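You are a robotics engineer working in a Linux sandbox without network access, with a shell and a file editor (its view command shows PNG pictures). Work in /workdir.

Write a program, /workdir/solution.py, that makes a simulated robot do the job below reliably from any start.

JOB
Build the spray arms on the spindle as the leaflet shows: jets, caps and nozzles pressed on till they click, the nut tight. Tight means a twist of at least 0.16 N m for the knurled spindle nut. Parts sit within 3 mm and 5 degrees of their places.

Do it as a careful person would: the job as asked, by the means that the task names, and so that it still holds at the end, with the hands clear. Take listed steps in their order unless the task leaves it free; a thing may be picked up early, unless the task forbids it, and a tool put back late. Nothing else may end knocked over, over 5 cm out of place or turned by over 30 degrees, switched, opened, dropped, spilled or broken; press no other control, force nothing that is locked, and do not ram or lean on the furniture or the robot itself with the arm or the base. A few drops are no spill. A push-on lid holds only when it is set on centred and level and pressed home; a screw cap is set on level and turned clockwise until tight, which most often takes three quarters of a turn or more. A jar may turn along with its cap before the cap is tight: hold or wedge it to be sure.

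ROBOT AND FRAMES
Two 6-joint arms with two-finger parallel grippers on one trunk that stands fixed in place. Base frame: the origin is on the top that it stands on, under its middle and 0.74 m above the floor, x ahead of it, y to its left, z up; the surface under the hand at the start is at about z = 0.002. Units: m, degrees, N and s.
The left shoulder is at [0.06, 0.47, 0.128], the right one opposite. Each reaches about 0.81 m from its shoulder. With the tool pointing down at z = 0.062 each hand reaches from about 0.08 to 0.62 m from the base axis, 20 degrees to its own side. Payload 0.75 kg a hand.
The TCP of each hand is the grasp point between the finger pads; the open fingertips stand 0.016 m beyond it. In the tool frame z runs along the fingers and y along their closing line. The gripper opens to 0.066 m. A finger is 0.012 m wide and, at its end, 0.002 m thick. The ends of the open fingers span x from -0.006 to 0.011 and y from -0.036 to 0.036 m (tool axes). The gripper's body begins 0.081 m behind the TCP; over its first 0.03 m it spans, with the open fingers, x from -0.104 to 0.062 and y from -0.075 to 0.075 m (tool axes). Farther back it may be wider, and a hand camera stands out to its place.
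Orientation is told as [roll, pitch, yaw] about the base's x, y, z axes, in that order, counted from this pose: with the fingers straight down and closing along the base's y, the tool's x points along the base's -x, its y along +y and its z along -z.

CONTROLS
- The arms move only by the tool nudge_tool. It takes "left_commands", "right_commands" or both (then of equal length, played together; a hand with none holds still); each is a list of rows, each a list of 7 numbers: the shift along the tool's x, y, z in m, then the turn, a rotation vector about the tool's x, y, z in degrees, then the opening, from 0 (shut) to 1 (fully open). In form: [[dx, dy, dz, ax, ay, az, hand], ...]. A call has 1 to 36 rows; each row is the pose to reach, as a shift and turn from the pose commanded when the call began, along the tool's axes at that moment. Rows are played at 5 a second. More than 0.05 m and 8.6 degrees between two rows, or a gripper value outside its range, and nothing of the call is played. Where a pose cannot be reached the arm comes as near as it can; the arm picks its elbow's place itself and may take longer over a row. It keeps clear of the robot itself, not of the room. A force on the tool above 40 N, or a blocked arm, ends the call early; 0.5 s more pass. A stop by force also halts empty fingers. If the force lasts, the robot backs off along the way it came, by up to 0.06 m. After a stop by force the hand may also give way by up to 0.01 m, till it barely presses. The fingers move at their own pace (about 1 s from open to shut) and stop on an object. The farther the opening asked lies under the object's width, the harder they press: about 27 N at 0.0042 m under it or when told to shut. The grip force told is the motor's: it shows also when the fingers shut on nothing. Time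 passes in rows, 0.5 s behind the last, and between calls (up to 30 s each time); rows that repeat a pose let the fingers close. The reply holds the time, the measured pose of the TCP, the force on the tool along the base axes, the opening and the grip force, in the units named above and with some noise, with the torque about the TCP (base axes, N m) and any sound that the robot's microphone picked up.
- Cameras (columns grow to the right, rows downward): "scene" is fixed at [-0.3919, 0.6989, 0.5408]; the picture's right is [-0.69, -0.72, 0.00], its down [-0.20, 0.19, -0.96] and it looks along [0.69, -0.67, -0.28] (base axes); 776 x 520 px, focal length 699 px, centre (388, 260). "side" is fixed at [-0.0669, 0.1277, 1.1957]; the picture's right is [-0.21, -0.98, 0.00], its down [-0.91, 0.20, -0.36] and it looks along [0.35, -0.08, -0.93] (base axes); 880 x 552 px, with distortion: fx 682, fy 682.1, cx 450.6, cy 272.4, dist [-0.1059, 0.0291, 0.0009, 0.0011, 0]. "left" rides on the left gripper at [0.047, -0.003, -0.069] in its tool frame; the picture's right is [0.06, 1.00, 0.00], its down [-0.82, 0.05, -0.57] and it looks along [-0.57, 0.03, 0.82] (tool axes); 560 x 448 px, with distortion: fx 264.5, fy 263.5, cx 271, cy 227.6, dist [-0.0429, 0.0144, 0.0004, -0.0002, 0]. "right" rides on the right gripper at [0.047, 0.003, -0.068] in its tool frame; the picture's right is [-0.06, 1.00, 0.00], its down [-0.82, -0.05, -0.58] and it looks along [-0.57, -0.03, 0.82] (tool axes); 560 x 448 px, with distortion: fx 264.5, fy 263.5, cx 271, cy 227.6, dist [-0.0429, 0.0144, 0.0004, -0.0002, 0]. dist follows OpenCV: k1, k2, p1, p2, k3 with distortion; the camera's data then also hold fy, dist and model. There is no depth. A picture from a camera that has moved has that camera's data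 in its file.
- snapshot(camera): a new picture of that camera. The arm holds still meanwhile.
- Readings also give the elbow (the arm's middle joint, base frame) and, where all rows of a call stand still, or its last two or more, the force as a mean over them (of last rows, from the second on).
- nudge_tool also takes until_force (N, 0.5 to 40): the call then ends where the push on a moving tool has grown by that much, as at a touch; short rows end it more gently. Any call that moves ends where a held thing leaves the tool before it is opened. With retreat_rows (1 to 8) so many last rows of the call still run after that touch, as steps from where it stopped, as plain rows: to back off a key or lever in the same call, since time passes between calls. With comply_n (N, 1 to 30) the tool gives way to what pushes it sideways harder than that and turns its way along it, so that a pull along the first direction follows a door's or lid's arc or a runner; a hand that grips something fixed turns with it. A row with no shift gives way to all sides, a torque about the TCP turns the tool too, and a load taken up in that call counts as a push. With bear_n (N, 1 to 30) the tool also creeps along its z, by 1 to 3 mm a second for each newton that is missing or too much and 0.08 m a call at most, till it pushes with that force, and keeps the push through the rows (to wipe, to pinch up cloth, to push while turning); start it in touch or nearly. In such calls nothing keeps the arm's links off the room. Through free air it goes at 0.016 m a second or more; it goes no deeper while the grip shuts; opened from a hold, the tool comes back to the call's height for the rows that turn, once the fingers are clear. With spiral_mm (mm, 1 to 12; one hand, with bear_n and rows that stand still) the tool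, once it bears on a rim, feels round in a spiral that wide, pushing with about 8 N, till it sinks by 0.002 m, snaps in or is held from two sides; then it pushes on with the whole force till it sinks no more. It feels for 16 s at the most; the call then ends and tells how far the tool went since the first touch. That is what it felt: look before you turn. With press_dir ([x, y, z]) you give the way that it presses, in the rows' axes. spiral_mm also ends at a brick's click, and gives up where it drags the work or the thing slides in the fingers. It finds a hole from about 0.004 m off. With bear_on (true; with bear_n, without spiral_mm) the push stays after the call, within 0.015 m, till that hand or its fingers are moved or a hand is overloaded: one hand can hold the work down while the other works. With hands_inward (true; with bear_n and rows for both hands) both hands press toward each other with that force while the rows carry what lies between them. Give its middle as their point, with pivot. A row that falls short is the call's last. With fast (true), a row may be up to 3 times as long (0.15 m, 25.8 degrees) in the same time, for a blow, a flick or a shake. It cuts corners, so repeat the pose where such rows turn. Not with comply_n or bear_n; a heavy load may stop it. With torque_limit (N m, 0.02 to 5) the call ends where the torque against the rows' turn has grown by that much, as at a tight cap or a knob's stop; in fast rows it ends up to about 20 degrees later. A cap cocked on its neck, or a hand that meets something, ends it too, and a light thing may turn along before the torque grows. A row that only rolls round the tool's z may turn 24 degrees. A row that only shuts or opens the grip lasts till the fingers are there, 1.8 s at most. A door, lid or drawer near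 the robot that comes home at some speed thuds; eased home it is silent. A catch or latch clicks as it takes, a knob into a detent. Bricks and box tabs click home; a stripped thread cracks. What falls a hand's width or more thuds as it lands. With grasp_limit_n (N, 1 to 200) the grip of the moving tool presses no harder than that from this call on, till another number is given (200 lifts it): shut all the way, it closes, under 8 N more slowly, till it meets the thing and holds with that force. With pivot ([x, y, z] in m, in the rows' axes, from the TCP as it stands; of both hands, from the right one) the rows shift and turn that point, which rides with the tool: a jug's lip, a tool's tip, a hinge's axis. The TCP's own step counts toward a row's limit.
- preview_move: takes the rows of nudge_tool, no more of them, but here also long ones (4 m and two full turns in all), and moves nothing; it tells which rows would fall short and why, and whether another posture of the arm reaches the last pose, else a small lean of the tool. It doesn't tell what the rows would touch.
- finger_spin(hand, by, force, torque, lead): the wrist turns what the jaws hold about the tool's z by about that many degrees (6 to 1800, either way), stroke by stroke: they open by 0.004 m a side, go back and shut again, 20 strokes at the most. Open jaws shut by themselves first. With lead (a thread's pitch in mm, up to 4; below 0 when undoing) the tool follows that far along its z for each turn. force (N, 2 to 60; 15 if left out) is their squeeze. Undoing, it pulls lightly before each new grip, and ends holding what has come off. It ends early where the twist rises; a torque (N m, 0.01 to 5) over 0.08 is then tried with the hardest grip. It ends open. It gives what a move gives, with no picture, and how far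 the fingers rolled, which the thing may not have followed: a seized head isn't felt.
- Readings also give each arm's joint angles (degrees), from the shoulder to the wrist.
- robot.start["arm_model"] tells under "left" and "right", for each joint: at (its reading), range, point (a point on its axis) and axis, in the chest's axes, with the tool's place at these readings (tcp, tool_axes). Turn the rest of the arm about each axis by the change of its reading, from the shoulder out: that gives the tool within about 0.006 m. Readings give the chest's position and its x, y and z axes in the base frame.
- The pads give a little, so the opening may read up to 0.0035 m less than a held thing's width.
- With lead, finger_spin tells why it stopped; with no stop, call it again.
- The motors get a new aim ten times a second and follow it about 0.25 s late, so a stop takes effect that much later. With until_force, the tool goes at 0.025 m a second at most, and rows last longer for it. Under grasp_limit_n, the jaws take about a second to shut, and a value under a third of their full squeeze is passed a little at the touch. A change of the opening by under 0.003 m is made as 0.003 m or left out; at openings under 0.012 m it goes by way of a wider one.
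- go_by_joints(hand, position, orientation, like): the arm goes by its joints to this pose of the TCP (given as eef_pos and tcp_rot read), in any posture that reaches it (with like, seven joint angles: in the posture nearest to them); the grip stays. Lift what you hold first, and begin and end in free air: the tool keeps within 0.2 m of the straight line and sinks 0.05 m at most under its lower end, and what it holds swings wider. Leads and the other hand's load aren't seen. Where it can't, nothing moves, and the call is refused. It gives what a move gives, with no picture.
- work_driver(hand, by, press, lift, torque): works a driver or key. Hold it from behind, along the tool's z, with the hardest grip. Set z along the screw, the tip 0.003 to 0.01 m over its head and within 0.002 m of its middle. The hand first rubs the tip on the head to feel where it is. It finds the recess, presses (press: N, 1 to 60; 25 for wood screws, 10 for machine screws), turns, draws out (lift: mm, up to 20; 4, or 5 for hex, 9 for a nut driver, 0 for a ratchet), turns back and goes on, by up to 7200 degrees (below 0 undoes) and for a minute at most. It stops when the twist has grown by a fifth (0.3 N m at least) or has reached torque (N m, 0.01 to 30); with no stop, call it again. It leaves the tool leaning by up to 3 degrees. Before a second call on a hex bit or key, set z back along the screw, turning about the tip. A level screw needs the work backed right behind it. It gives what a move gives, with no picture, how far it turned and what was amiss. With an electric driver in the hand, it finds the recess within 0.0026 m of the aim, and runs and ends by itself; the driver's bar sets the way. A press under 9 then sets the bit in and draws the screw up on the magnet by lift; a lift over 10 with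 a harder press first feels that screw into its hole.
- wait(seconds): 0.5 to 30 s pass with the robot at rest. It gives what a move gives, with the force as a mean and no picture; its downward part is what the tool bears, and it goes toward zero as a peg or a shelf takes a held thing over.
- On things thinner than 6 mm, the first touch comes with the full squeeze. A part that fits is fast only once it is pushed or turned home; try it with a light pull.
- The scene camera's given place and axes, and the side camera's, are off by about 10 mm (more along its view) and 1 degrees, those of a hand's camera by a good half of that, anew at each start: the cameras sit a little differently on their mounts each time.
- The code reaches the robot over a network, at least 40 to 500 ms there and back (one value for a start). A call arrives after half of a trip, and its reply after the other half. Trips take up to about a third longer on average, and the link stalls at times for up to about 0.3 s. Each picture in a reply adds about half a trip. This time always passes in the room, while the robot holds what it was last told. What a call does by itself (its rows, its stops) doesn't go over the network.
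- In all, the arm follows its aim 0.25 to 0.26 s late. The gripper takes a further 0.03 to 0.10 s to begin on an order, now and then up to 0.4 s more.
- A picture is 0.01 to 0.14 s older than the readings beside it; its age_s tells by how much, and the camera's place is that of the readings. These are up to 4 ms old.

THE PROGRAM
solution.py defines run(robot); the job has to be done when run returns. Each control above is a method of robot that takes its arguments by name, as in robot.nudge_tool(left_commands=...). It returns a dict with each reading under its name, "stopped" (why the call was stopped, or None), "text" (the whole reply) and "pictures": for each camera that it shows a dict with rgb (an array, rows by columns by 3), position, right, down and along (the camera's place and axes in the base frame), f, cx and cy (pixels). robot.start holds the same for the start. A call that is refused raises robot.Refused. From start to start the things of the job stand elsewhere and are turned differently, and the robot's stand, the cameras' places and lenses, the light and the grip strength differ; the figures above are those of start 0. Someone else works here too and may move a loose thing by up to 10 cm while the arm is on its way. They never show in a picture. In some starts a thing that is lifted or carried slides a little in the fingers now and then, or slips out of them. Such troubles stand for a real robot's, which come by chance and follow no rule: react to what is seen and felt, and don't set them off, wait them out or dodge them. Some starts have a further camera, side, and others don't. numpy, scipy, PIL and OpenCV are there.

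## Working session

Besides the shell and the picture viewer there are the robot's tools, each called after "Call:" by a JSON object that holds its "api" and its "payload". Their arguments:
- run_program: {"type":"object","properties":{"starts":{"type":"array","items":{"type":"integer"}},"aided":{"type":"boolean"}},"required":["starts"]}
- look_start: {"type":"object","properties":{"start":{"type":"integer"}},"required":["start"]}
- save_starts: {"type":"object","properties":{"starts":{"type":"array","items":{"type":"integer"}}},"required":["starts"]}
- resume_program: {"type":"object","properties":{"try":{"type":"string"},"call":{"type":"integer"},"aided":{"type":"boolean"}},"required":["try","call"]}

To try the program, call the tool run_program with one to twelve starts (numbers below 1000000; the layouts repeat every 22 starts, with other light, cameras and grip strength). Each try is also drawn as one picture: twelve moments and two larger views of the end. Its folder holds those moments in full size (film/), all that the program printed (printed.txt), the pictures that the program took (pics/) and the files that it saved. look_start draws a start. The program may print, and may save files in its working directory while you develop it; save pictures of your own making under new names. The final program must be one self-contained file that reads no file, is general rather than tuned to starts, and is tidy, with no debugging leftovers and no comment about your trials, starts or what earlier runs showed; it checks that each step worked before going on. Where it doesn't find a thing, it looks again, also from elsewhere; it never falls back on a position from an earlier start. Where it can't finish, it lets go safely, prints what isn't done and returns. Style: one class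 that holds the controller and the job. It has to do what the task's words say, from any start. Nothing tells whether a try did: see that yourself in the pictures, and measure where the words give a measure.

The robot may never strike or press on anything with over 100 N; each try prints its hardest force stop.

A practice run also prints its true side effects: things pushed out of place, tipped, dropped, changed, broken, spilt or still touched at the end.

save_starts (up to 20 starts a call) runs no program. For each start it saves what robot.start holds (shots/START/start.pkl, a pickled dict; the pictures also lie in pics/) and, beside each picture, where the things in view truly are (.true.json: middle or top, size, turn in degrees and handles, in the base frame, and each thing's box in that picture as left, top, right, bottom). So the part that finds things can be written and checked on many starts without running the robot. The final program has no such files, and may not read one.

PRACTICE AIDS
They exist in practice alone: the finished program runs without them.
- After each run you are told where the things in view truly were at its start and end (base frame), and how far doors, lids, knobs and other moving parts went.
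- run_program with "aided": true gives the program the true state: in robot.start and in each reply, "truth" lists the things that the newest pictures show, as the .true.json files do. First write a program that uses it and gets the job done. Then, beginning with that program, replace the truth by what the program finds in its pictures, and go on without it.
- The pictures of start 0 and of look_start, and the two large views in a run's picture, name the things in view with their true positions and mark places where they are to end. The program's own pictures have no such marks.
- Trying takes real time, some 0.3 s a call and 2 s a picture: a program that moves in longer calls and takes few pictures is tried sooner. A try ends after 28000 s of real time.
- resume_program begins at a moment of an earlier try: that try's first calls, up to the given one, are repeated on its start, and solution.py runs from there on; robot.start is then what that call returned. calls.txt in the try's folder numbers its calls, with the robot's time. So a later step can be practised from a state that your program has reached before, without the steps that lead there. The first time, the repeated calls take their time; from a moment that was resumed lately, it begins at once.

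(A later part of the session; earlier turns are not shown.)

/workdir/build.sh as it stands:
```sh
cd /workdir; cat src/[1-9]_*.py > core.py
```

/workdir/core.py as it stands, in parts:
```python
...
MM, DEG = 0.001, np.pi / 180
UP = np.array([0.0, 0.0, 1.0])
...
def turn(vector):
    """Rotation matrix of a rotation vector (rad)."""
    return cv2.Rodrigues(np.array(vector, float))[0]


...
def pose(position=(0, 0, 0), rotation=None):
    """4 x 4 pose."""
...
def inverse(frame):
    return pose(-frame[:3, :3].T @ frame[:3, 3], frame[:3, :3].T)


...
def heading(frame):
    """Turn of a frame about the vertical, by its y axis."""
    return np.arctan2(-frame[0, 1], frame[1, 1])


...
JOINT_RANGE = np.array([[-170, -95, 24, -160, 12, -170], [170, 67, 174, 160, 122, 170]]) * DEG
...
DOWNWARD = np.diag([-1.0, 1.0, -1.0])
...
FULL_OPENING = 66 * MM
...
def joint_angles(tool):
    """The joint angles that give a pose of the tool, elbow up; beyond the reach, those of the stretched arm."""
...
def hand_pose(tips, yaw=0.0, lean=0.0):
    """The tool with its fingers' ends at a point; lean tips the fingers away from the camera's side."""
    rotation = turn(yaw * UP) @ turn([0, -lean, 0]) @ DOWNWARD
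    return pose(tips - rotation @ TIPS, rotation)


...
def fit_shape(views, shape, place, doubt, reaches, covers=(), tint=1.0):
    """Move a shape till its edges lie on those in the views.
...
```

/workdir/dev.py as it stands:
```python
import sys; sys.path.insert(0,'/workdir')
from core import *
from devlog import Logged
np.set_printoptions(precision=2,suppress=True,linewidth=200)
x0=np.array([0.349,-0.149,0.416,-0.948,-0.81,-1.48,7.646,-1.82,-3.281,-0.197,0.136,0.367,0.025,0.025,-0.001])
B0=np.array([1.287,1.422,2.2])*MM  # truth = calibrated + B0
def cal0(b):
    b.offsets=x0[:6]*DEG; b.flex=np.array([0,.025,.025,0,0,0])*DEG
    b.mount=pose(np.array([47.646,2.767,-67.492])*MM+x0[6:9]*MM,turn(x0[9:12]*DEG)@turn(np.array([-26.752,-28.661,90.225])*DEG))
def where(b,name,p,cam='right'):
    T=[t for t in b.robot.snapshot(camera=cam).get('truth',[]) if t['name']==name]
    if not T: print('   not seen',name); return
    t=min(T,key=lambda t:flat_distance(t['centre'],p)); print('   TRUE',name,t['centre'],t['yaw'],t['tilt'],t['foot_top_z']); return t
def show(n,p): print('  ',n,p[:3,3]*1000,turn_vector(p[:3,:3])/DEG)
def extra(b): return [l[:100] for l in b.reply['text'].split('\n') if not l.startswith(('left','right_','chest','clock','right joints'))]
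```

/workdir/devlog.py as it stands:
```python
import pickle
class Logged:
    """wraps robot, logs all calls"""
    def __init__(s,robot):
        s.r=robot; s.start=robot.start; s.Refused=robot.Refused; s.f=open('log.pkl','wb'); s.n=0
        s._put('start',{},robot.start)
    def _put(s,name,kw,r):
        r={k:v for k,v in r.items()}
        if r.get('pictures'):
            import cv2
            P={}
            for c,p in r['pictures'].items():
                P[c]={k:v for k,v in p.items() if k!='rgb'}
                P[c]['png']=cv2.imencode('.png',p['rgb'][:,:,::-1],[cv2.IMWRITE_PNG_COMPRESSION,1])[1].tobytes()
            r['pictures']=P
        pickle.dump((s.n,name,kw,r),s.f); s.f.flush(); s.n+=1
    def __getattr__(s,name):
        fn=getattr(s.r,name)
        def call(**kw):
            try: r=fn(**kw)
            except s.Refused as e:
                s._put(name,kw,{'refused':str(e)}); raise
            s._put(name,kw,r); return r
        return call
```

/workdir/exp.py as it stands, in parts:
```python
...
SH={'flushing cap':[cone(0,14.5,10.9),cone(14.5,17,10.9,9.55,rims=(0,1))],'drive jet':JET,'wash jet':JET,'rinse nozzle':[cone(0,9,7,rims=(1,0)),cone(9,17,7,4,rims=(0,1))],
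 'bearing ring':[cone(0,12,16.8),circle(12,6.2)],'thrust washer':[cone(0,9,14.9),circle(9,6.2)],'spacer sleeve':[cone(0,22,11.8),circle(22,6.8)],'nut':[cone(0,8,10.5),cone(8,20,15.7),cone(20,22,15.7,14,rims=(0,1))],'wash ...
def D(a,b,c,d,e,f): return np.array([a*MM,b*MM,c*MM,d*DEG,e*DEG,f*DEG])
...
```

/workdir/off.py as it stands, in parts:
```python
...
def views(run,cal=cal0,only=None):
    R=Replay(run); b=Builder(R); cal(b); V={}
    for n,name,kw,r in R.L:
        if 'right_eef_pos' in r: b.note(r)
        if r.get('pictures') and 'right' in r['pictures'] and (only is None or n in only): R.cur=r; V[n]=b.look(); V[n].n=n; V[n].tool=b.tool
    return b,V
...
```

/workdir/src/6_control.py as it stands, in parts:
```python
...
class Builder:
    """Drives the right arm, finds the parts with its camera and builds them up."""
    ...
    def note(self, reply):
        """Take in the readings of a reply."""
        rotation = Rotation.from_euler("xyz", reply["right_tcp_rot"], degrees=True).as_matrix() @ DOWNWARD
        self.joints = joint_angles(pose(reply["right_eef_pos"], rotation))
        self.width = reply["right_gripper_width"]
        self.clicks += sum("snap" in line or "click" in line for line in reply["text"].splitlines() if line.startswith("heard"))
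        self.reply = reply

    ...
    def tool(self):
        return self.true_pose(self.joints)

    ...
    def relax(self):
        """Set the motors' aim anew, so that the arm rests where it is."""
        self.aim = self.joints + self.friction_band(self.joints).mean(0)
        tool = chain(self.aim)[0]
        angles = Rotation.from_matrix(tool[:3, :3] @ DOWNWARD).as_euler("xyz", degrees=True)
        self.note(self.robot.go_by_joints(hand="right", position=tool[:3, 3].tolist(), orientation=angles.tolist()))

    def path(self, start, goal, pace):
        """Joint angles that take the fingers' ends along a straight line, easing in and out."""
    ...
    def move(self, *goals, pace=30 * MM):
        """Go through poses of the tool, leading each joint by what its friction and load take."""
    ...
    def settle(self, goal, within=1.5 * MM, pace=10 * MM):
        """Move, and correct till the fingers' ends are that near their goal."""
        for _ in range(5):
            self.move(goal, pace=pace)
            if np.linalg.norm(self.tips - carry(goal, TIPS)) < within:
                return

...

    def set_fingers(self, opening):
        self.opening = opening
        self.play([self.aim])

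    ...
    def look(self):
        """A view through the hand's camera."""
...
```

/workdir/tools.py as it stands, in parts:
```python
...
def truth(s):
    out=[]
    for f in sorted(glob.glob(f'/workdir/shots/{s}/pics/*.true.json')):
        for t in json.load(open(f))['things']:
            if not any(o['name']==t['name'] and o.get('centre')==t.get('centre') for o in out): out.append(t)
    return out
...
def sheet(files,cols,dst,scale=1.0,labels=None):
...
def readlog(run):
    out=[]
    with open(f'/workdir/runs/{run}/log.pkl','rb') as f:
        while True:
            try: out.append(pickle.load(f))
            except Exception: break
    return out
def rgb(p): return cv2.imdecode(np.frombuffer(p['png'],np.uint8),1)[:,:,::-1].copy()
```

Call:
{"api": "resume_program", "payload": {"try": "018_start0", "call": 359, "aided": true}}

```text
start 0: the program ran to its end; ended at 711 s after 73 calls; force stops 0; side effects: none; picture: runs/019_start0/film.png
truly, at the start (base frame, m): bearing ring middle [0.211, -0.231, 0.007], turned -126.0 degrees; wash arm middle [0.475, -0.066, 0.015], turned -91.0 degrees; spacer sleeve middle [0.293, -0.477, 0.013], turned -52.0 degrees; bearing ring middle [0.238, -0.326, 0.008], turned 7.0 degrees; rinse arm middle [0.475, -0.368, 0.017], turned -92.0 degrees; thrust washer middle [0.236, -0.405, 0.007], turned 174.0 degrees; drive jet middle [0.211, -0.075, 0.009], turned 97.0 degrees; wash jet middle [0.394, -0.095, 0.011], turned 148.0 degrees; wash jet middle [0.303, -0.006, 0.011], turned -33.0 degrees; wash jet middle [0.419, -0.028, 0.011], turned 136.0 degrees; wash jet middle [0.421, -0.24, 0.011], turned 100.0 degrees; drive jet middle [0.357, 0.043, 0.011], turned 156.0 degrees; flushing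 cap middle [0.422, -0.303, 0.01], turned -104.0 degrees; flushing cap middle [0.281, -0.062, 0.01], turned -111.0 degrees; rinse nozzle middle [0.249, -0.512, 0.011], turned -17.0 degrees; rinse nozzle middle [0.163, -0.159, 0.009], turned 106.0 degrees
truly, at the end (base frame, m): bearing ring middle [0.342, -0.23, 0.108], turned -126.0 degrees; wash arm middle [0.342, -0.23, 0.067], turned -91.0 degrees; spacer sleeve middle [0.342, -0.23, 0.091], turned -51.0 degrees; bearing ring middle [0.342, -0.23, 0.048], turned 0.0 degrees; rinse arm middle [0.342, -0.23, 0.129], turned 0.0 degrees; thrust washer middle [0.342, -0.23, 0.149], turned -172.0 degrees; drive jet middle [0.343, -0.118, 0.081], turned 102.0 degrees; wash jet middle [0.394, -0.095, 0.011], turned 148.0 degrees; wash jet middle [0.343, -0.182, 0.081], turned -31.0 degrees; wash jet middle [0.419, -0.028, 0.011], turned 136.0 degrees; wash jet middle [0.421, -0.24, 0.011], turned 100.0 degrees; drive jet middle [0.357, 0.043, 0.011], turned 156.0 degrees; flushing cap middle [0.422, -0.303, 0.01], turned -104.0 degrees; flushing cap middle [0.344, -0.084, 0.08], turned -109.0 degrees; rinse nozzle middle [0.442, -0.23, 0.136], turned -17.0 degrees; rinse nozzle middle [0.163, -0.159, 0.009], turned 106.0 degrees
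   TRUE thrust washer [0.236, -0.405, 0.007] 174.0 0 [0.002, 0.011]
   part 0.86 [ 236.33 -405.62   -1.34] [ 0.01 -0.05 -0.  ]
   hand0 [ 4.76  0.   18.85] [ -0.01 179.9   -0.26]
   held 0.77 [ 4.43 -0.29 18.86] [  1.17  -0.11 -57.28]
   held 0.84 [ 4.37 -0.35 18.91] [  1.29  -0.23 -57.28]
   at [  0.12   1.15 159.36] 0.158 4.0
   at [  0.59  -0.14 145.39] 0.145 5.4
[]
   TRUE thrust washer [0.342, -0.23, 0.149] 177.0 1 [0.144, 0.153]
   not seen nut
   part 0.73 [ 425.9  -527.65    0.16] [ 0.01  0.03 -0.  ]
   hand0 [-0.14  0.   24.97] [  0.18 179.89  -0.01]
   held 0.71 [ 0.24 -0.52 24.64] [ -0.59   0.3  -57.29]
   held 0.64 [ 0.48 -0.6  24.54] [ -1.12   0.55 -57.28]
   trim True [-0.37 -0.53  5.79]
   sink [ 0.08 -0.27  4.39] lag 0.1 3.0 []
   trim True [-0.26 -0.18  4.48]
   sink [-0.11 -0.01  1.68] lag -1.1 -1.3 []
   trim True [-0.11 -0.01  1.68]
   sink [0.24 0.25 0.58] lag 0.2 0.6 []
   sink [ 0.3   0.17 -3.03] lag -0.8 0.6 []
   sink [ 0.11 -0.32 -4.03] lag 0.8 1.6 []
   sink [ 0.07 -0.36 -4.03] lag 2.7 5.0 []
   sink [ 0.07 -0.26 -4.13] lag 5.1 10.1 []
   held 0.67 [ 0.46 -0.47 24.44] [ -0.55   0.07 -57.29]
65
[-0.77 -0.45 -9.39] 572.4 0.0661 ['fingers rolled: 221.0', 'strokes: 6']
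   TRUE rinse arm [0.342, -0.23, 0.129] 0.0 1 [0.112, 0.146]
[ -0.72  -0.26 -17.39] 639.8 0.0661 ['fingers rolled: 238.0', 'strokes: 4']
   TRUE rinse arm [0.342, -0.23, 0.129] 0.0 1 [0.112, 0.146]
[  0.24   0.13 -22.43] 709.9 0.0659 ['fingers rolled: 361.0', 'strokes: 4']
   TRUE rinse arm [0.342, -0.23, 0.129] 0.0 1 [0.112, 0.146]
```

```bash
cd /workdir; cat > t4.py <<'EOF'
from off import *
b,V=views('019_start0'); ks=list(V)[-9:]; print(ks)
sheet([V[k].rgb[60:340,120:440,::-1] for k in ks if k in (ks[0],ks[1],ks[2],ks[3],ks[5],ks[7])],3,'tmp/a.png',1.7,[ks[k] for k in(0,1,2,3,5,7)])
for n,name,kw,r in readlog('019_start0'):
    if name=='finger_spin': print(r['stopped'],r['right_eef_pos'],r['right_tcp_rot'],r['right_ft_force'],r['right_torque'],[k for k in r if not k.startswith(('left','right_'))])
EOF
python3 t4.py; grep -n finger runs/019*/calls.txt
```

```text
[48, 50, 64, 66, 67, 69, 70, 72, 73]
None [0.3406, -0.2318, 0.1837] [-2.4, -2.6, -135.1] [2.7, 2.1, -0.2] [0.02, -0.18, 0.03] ['stopped', 'text', 'clock', 'chest position', 'chest axes', 'fingers rolled', 'strokes', 'truth', 'pictures']
None [0.3409, -0.2318, 0.1757] [-3.5, -0.8, -114.2] [1.9, 1.0, 0.5] [-0.11, 0.03, 0.07] ['stopped', 'text', 'clock', 'chest position', 'chest axes', 'fingers rolled', 'strokes', 'truth', 'pictures']
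None [0.3421, -0.2316, 0.1707] [-3.7, -2.6, -137.5] [-0.8, -0.7, 2.2] [-0.02, -0.01, -0.01] ['stopped', 'text', 'clock', 'chest position', 'chest axes', 'fingers rolled', 'strokes', 'truth', 'pictures']
424:424 572.4 s finger_spin
427:427 639.8 s finger_spin
430:430 709.9 s finger_spin
```

View /workdir/tmp/a.png

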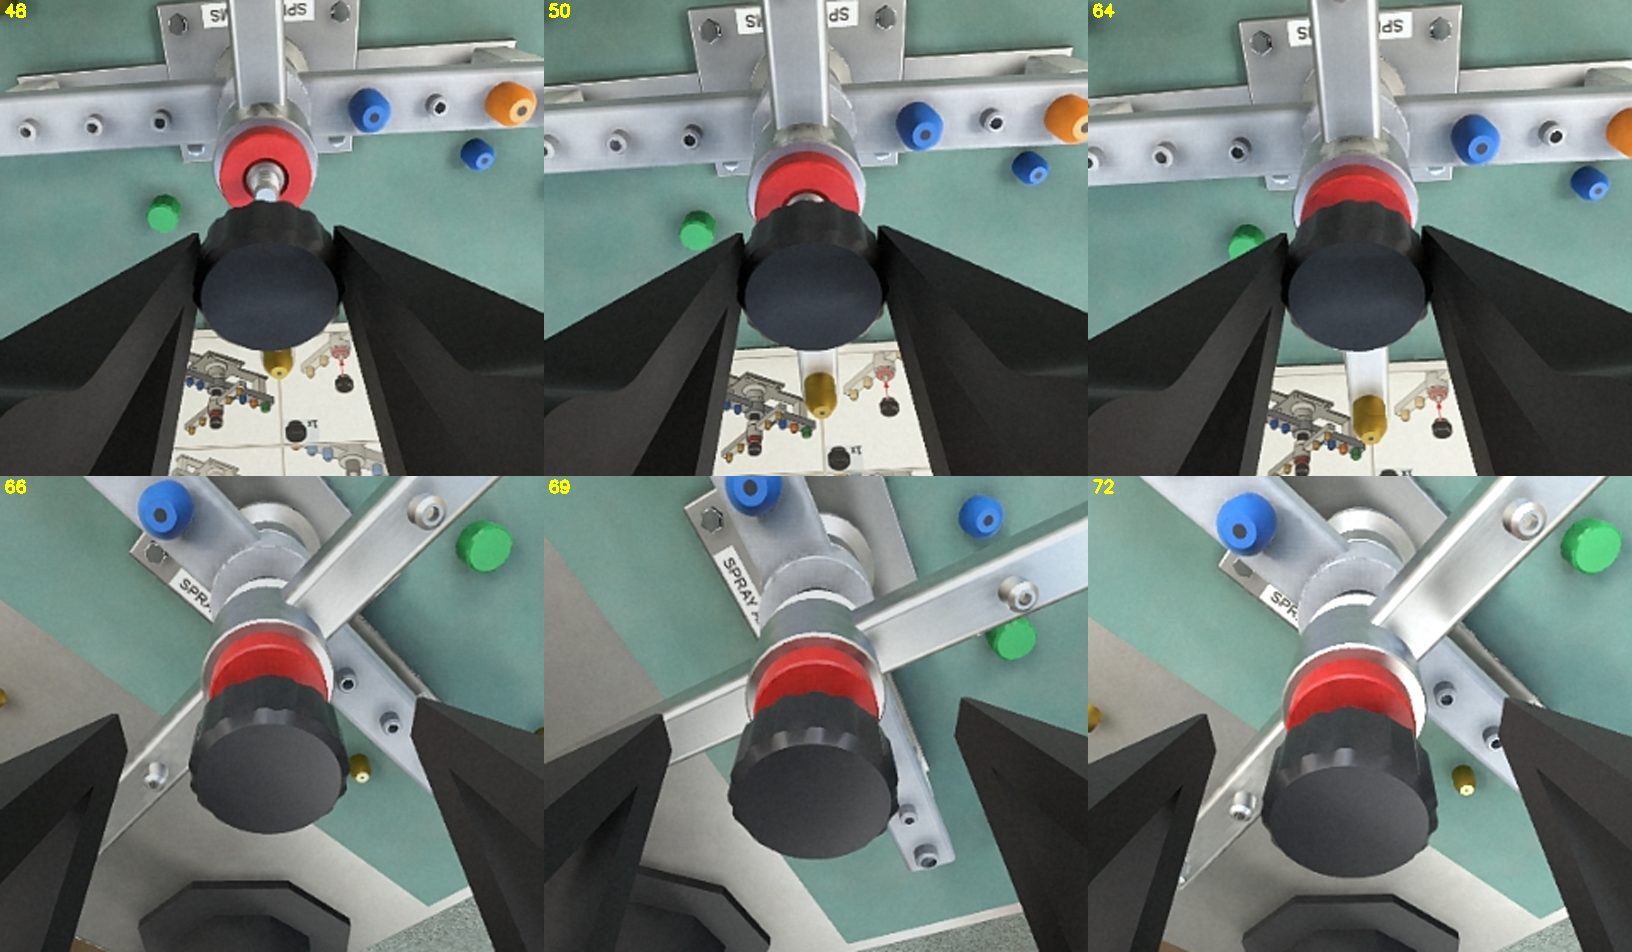

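```bash
cd /workdir; cat > t4.py <<'EOF'
from off import *
from exp import SH,D,S
b,V=views('019_start0'); ims=[]
for k in (64,66,69,72):
    v=V[k]; P,s=fit_shape([v],SH['nut'],pose(S+.159*UP),D(1,1,4,1,1,.01),(10,6,4,2,1.5)); W,s2=fit_shape([v],SH['thrust washer'],pose(S+.142*UP),D(1,1,1,.1,.1,.01),(4,2,1.5),[(SH['nut'],P)]); print(k,s,P[:3,3]*1000,P[:3,2]/DEG,s2,W[:3,3]*1000)
print(readlog('019_start0')[65][3]['text'][-500:])
EOF
python3 t4.py
```

```text
64 0.7317073170731707 [ 341.44 -231.26  161.74] [ 0.62 -0.18 57.29] 0.9107142857142857 [ 342.21 -231.24  141.84]
66 0.7969924812030075 [ 342.05 -231.12  161.3 ] [-0.11 -0.51 57.29] 0.8596491228070176 [ 341.73 -231.63  142.55]
69 0.7954545454545454 [ 342.07 -231.18  160.31] [-0.29 -0.43 57.29] 0.875 [ 341.79 -231.8   142.28]
72 0.7404580152671756 [ 342.46 -231.02  159.2 ] [-0.48 -0.42 57.29] 0.864406779661017 [ 341.25 -231.25  142.51]
ft_elbow: [0.018, 0.47, 0.4311]
right_eef_pos: [0.3406, -0.2318, 0.1837]
right_tcp_rot: [-2.4, -2.6, -135.1]
right_ft_force: [2.7, 2.1, -0.2]
right_mean force: [3.15, 2.44, 0.21]
right_torque: [0.02, -0.18, 0.03]
right_gripper_width: 0.0661
right_gripper_force: 0.0
right_joint angles: [39.2, 4.1, 0.0, 93.6, 2.2, 85.1, 174.0]
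right_elbow: [0.1231, -0.419, 0.4229]
chest position: [-0.0, -0.0002, 0.128]
chest axes: [[1.0, 0.0, 0.0], [0.0, 1.0, 0.0], [0.0, 0.0, 1.0]]
fingers rolled: 221.0
strokes: 6
```

```bash
cd /workdir; sed -n 420,424p runs/019*/calls.txt; python3 - <<'EOF'
s=open('src/6_control.py').read()
s=s.replace('''    def set_fingers''','''    def roll(self, angle, step, **limits):
        """Turn the last joint alone to an angle, by that much a row; False if the twist stopped it."""
        count = int(abs(angle - self.aim[5]) / step) + 1
        rows = [[0, 0, 0, 0, 0, turned / DEG, min(self.opening / FULL_OPENING, 1)]
                for turned in np.linspace(0, angle - self.aim[5], count + 1)[1:].tolist()]
        self.note(self.robot.nudge_tool(right_commands=rows, **limits))
        self.aim = np.r_[self.aim[:5], angle]
        return not self.reply["stopped"]

    def set_fingers''')
open('src/6_control.py','w').write(s)
EOF
sh build.sh; cat > solution.py <<'EOF'
import sys; sys.path.insert(0,'/workdir')
from exp import *
def run(robot):
    b=Builder(Logged(robot)); cal0(b); b.opening=0; b.relax(); P=pose([.342,-.2312,.1617]); H=inverse(b.tool)@P
    for k in range(14):
        a=b.joints[5]; near=P[2,3]<.1525
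        for goal in ([165] if not near else np.arange(a/DEG+30,166,30)):
            ok=b.roll(goal*DEG,(4 if near else 20)*DEG,torque_limit=.22)
            print(k,'rolled %.0f lag %.2f'%((b.joints[5]-a)/DEG,(b.aim[5]-b.joints[5])/DEG),b.reply['right_torque'],b.reply['right_ft_force'],b.width,extra(b))
            if not ok: break
        if not ok:
            b.note(b.robot.wait(seconds=1)); print(b.reply['right_torque'],b.joints[5]/DEG); b.relax()
        b.set_fingers(.042); b.roll(-150*DEG,22*DEG); v=b.look(); P,s=fit_shape([v],SH['nut'],P,D(1,1,2,.1,.1,.01),(6,4,2,1.5)); print('   nut',round(s,2),P[:3,3]*1000,(b.tool[:3,3]-P[:3,3])*1000,b.reply['clock'])
        if not ok: break
        b.settle(pose(P[:3,3]+.0245*UP,turn(heading(b.tool)*UP)@DOWNWARD),1*MM); b.set_fingers(0)
    where(b,'rinse arm',S)
EOF
```

```text
420 497.1 s nudge_tool
421 498.3 s nudge_tool
422 499.4 s nudge_tool
423 499.7 s snapshot
424 572.4 s finger_spin
```

Call:
{"api": "resume_program", "payload": {"try": "019_start0", "call": 422, "aided": true}}

```text
start 0: the program ran to its end; ended at 602 s after 61 calls; force stops 0; side effects: none; picture: runs/020_start0/film.png
truly, at the start (base frame, m): bearing ring middle [0.211, -0.231, 0.007], turned -126.0 degrees; wash arm middle [0.475, -0.066, 0.015], turned -91.0 degrees; spacer sleeve middle [0.293, -0.477, 0.013], turned -52.0 degrees; bearing ring middle [0.238, -0.326, 0.008], turned 7.0 degrees; rinse arm middle [0.475, -0.368, 0.017], turned -92.0 degrees; thrust washer middle [0.236, -0.405, 0.007], turned 174.0 degrees; drive jet middle [0.211, -0.075, 0.009], turned 97.0 degrees; wash jet middle [0.394, -0.095, 0.011], turned 148.0 degrees; wash jet middle [0.303, -0.006, 0.011], turned -33.0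 degrees; wash jet middle [0.419, -0.028, 0.011], turned 136.0 degrees; wash jet middle [0.421, -0.24, 0.011], turned 100.0 degrees; drive jet middle [0.357, 0.043, 0.011], turned 156.0 degrees; flushing cap middle [0.422, -0.303, 0.01], turned -104.0 degrees; flushing cap middle [0.281, -0.062, 0.01], turned -111.0 degrees; rinse nozzle middle [0.249, -0.512, 0.011], turned -17.0 degrees; rinse nozzle middle [0.163, -0.159, 0.009], turned 106.0 degrees
truly, at the end (base frame, m): bearing ring middle [0.342, -0.23, 0.108], turned -126.0 degrees; wash arm middle [0.342, -0.23, 0.067], turned -91.0 degrees; spacer sleeve middle [0.342, -0.23, 0.091], turned -51.0 degrees; bearing ring middle [0.342, -0.23, 0.048], turned 0.0 degrees; rinse arm middle [0.342, -0.23, 0.129], turned 0.0 degrees; thrust washer middle [0.342, -0.23, 0.149], turned 177.0 degrees; drive jet middle [0.343, -0.118, 0.081], turned 102.0 degrees; wash jet middle [0.394, -0.095, 0.011], turned 148.0 degrees; wash jet middle [0.343, -0.182, 0.081], turned -31.0 degrees; wash jet middle [0.419, -0.028, 0.011], turned 136.0 degrees; wash jet middle [0.421, -0.24, 0.011], turned 100.0 degrees; drive jet middle [0.357, 0.043, 0.011], turned 156.0 degrees; flushing cap middle [0.422, -0.303, 0.01], turned -104.0 degrees; flushing cap middle [0.344, -0.084, 0.08], turned -109.0 degrees; rinse nozzle middle [0.442, -0.23, 0.136], turned -17.0 degrees; rinse nozzle middle [0.163, -0.159, 0.009], turned 106.0 degrees
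0 rolled 122 lag 0.77 [0.28, 0.4, 0.04] [-1.7, -1.8, -6.0] 0.0299 []
   nut 0.82 [ 342.2  -231.45  161.52] [-0.87 -0.37 24.73] 508.4
1 rolled 314 lag 0.34 [-0.17, 0.46, 0.07] [7.5, 5.2, 0.7] 0.0306 []
   nut 0.79 [ 342.08 -231.47  160.66] [-2.23  0.31 24.38] 522.3
2 rolled 314 lag 0.93 [0.01, 0.24, 0.06] [-2.2, -1.8, 1.1] 0.0301 []
   nut 0.78 [ 342.21 -231.63  159.52] [ 0.64  0.93 24.57] 533.6
3 rolled 315 lag 0.48 [-0.24, 0.24, 0.06] [4.7, 4.9, 0.4] 0.0304 []
   nut 0.78 [ 341.93 -231.52  158.24] [-1.16 -0.85 24.98] 545.6
4 rolled 314 lag 0.59 [-0.15, 0.24, 0.04] [5.0, 3.3, -1.0] 0.0301 []
   nut 0.81 [ 342.29 -231.41  157.37] [-1.35 -1.3  26.42] 558.9
5 rolled 314 lag 0.96 [-0.27, 0.38, 0.02] [4.4, 3.8, 6.6] 0.0304 []
   nut 0.81 [ 342.34 -231.31  156.26] [-0.64 -0.69 22.74] 571.0
6 rolled 314 lag 0.73 [-0.1, 0.37, 0.08] [8.1, 6.9, 0.0] 0.0301 []
   nut 0.78 [ 342.27 -231.48  155.34] [-2.14 -1.57 25.06] 584.6
7 rolled 172 lag 142.52 [0.04, -0.31, -0.27] [-0.7, 0.4, -1.3] 0.0304 ['stopped in row 11 (right hand): the torque grew by the amount asked; the commanded pose is now the m']
[-0.27, -0.09, -0.24] 22.382872261755214
   nut 0.76 [ 342.26 -231.64  154.51] [-1.18 -0.54 24.66] 601.0
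   TRUE rinse arm [0.342, -0.23, 0.129] 0.0 1 [0.112, 0.146]
```

```bash
cd /workdir; tail -9 runs/020*/calls.txt | tr '\n' ';'; cat > solution.py <<'EOF'
import sys; sys.path.insert(0,'/workdir')
from exp import *
def run(robot):
    b=Builder(Logged(robot)); cal0(b); b.opening=0; b.relax()
    for a in [-90,-60,-40,-30,-20,-15,-10]+list(range(-6,70,3)):
        ok=b.roll(a*DEG,10*DEG); print(a,'lag %.2f'%((b.aim[5]-b.joints[5])/DEG),b.reply['right_torque'][2],extra(b) or '')
EOF
```

```text
475 589.8 s nudge_tool;476 591.1 s nudge_tool;477 594.0 s nudge_tool;478 595.7 s wait;479 596.7 s go_by_joints;480 598.7 s nudge_tool;481 601.0 s nudge_tool;482 601.2 s snapshot;483 601.7 s snapshot;
```

Call:
{"api": "resume_program", "payload": {"try": "020_start0", "call": 476, "aided": true}}

```text
start 0: the program ran to its end; ended at 626 s after 35 calls; force stops 0; side effects: spray nut is still touched; picture: runs/021_start0/film.png
truly, at the start (base frame, m): bearing ring middle [0.211, -0.231, 0.007], turned -126.0 degrees; wash arm middle [0.475, -0.066, 0.015], turned -91.0 degrees; spacer sleeve middle [0.293, -0.477, 0.013], turned -52.0 degrees; bearing ring middle [0.238, -0.326, 0.008], turned 7.0 degrees; rinse arm middle [0.475, -0.368, 0.017], turned -92.0 degrees; thrust washer middle [0.236, -0.405, 0.007], turned 174.0 degrees; drive jet middle [0.211, -0.075, 0.009], turned 97.0 degrees; wash jet middle [0.394, -0.095, 0.011], turned 148.0 degrees; wash jet middle [0.303, -0.006, 0.011], turned -33.0 degrees; wash jet middle [0.419, -0.028, 0.011], turned 136.0 degrees; wash jet middle [0.421, -0.24, 0.011], turned 100.0 degrees; drive jet middle [0.357, 0.043, 0.011], turned 156.0 degrees; flushing cap middle [0.422, -0.303,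 0.01], turned -104.0 degrees; flushing cap middle [0.281, -0.062, 0.01], turned -111.0 degrees; rinse nozzle middle [0.249, -0.512, 0.011], turned -17.0 degrees; rinse nozzle middle [0.163, -0.159, 0.009], turned 106.0 degrees
truly, at the end (base frame, m): bearing ring middle [0.342, -0.23, 0.108], turned -126.0 degrees; wash arm middle [0.342, -0.23, 0.067], turned -91.0 degrees; spacer sleeve middle [0.342, -0.23, 0.091], turned -51.0 degrees; bearing ring middle [0.342, -0.23, 0.048], turned 0.0 degrees; rinse arm middle [0.342, -0.23, 0.129], turned 0.0 degrees; thrust washer middle [0.342, -0.23, 0.149], turned 177.0 degrees; drive jet middle [0.343, -0.118, 0.081], turned 102.0 degrees; wash jet middle [0.394, -0.095, 0.011], turned 148.0 degrees; wash jet middle [0.343, -0.182, 0.081], turned -31.0 degrees; wash jet middle [0.419, -0.028, 0.011], turned 136.0 degrees; wash jet middle [0.421, -0.24, 0.011], turned 100.0 degrees; drive jet middle [0.357, 0.043, 0.011], turned 156.0 degrees; flushing cap middle [0.344, -0.084, 0.08], turned -109.0 degrees; rinse nozzle middle [0.442, -0.23, 0.136], turned -17.0 degrees; rinse nozzle middle [0.163, -0.159, 0.009], turned 106.0 degrees; rinse nozzle middle [0.289, -0.369, 0.011], turned 53.0 degrees
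-90 lag 0.37 0.04 
-60 lag 0.40 0.06 
-40 lag 0.40 0.08 
-30 lag 0.73 0.08 
-20 lag 0.68 0.06 
-15 lag 0.58 0.04 
-10 lag 0.88 0.1 
-6 lag 0.89 0.11 
-3 lag 0.93 0.11 
0 lag 1.65 0.16 
3 lag 1.66 0.22 
6 lag 1.78 0.28 
9 lag 2.03 0.31 
12 lag 2.25 0.34 
15 lag 2.56 0.36 
18 lag 2.42 0.37 
21 lag 3.14 0.45 
24 lag 2.71 0.41 
27 lag 3.22 0.45 
30 lag 3.98 0.65 
33 lag 4.63 0.77 
36 lag 4.50 0.69 
39 lag 4.36 0.71 
42 lag 3.99 0.66 
45 lag 3.85 0.59 
48 lag 3.56 0.53 
51 lag 2.74 0.43 
54 lag 2.40 0.39 
57 lag 3.10 0.49 
60 lag 4.06 0.6 
63 lag 4.69 0.77 
66 lag 5.61 0.9 
69 lag 4.09 0.7
```

```bash
cd /workdir
cat > src/4_plan.py <<'EOF'


# Where the hand looks from at first: x, y, z of its fingers' ends (m), yaw and lean (degrees).
SURVEY = [(0.22, -0.47, 0.24, 0, -10), (0.32, -0.50, 0.22, 0, 0), (0.36, -0.47, 0.14, 15, 30), (0.42, -0.48, 0.22, 10, 10),
          (0.38, -0.42, 0.22, 80, 0), (0.32, -0.45, 0.25, 45, 15), (0.44, -0.36, 0.22, 0, 10), (0.30, -0.36, 0.30, -20, 15),
          (0.18, -0.33, 0.22, 0, -10), (0.12, -0.22, 0.22, 0, -10), (0.24, -0.22, 0.23, 0, 0), (0.33, -0.22, 0.23, 0, 0),
          (0.30, -0.25, 0.33, 0, 25), (0.43, -0.22, 0.23, 10, 12), (0.36, -0.14, 0.23, -75, 0), (0.33, -0.10, 0.24, -45, 15),
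          (0.41, -0.08, 0.21, 15, 20), (0.40, -0.06, 0.14, -10, 25), (0.38, -0.02, 0.20, 50, 22), (0.30, 0.02, 0.20, 55, 20),
          (0.31, -0.06, 0.21, 0, 5), (0.22, -0.06, 0.21, 0, 0), (0.15, -0.10, 0.21, 0, -5), (0.25, -0.30, 0.23, 150, 0)]
EOF
sh build.sh; python3 -c "
from dev import *
from tools import truth
for x,y,z,a,l in SURVEY:
    q=joint_angles(hand_pose(np.array([x,y,z]),a*DEG,l*DEG)); print((q/DEG).round(), np.all(q>JOINT_RANGE[0])&np.all(q<JOINT_RANGE[1]))
R=sorted((round(float(np.hypot(*t['centre'][:2])),3),s,t['name'],t['centre']) for s in range(22) for t in truth(s)); print(R[:6])
"
cat > solution.py <<'EOF'
import sys; sys.path.insert(0,'/workdir')
from dev import *
def run(robot):
    b=Builder(Logged(robot)); b.relax()
    for x,y,z,a,l in SURVEY:
        b.move(hand_pose(np.array([x,y,z]),a*DEG,l*DEG)); b.look()
    print(b.lags/DEG)
EOF
```

```text
[  0. -30. 113.   0. 107.   0.] True
[ -6. -18. 107.   0.  91.  -6.] True
[ -8. -27. 135.  16.  45. -31.] True
[ -3.  -6.  96.   2.  81. -13.] True
[ 10.  -6.  96.   0.  91. -70.] True
[ -4. -25. 108.  11.  87. -49.] True
[18.  1. 88. -3. 82. 18.] True
[ 34. -22.  96. -12.  97.  51.] True
[ 41. -28. 115.   7. 100.  42.] True
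[ 68. -17. 107.   9.  94.  68.] True
[54. -9. 97.  0. 93. 54.] True
[42.  2. 84.  0. 94. 42.] True
[ 55. -14.  86. -20.  93.  51.] True
[36. 10. 74. -5. 85. 26.] True
[ 47.  18.  62.   0. 100. 122.] True
[ 60.  24.  51. -15. 108. 101.] True
[ 53.  22.  62. -12.  80.  38.] True
[ 59.  29.  66. -24.  77.  73.] True
[55. 24. 61. -2. 73.  6.] True
[65. 24. 60. -4. 76. 10.] True
[60. 24. 57. -4. 97. 60.] True
[68. 17. 68.  0. 95. 68.] True
[73.  5. 84.  5. 92. 73.] True
[  43.  -20.  107.    0.   93. -107.] True
[(0.106, 2, 'wash jet', [0.057, -0.089, 0.009]), (0.116, 7, 'wash jet', [0.098, -0.062, 0.009]), (0.126, 5, 'wash jet', [0.124, -0.025, 0.009]), (0.132, 11, 'wash jet', [0.097, -0.09, 0.009]), (0.134, 18, 'drive jet', [0.133, -0.019, 0.009]), (0.137, 8, 'flushing cap', [0.109, -0.083, 0.008])]
```

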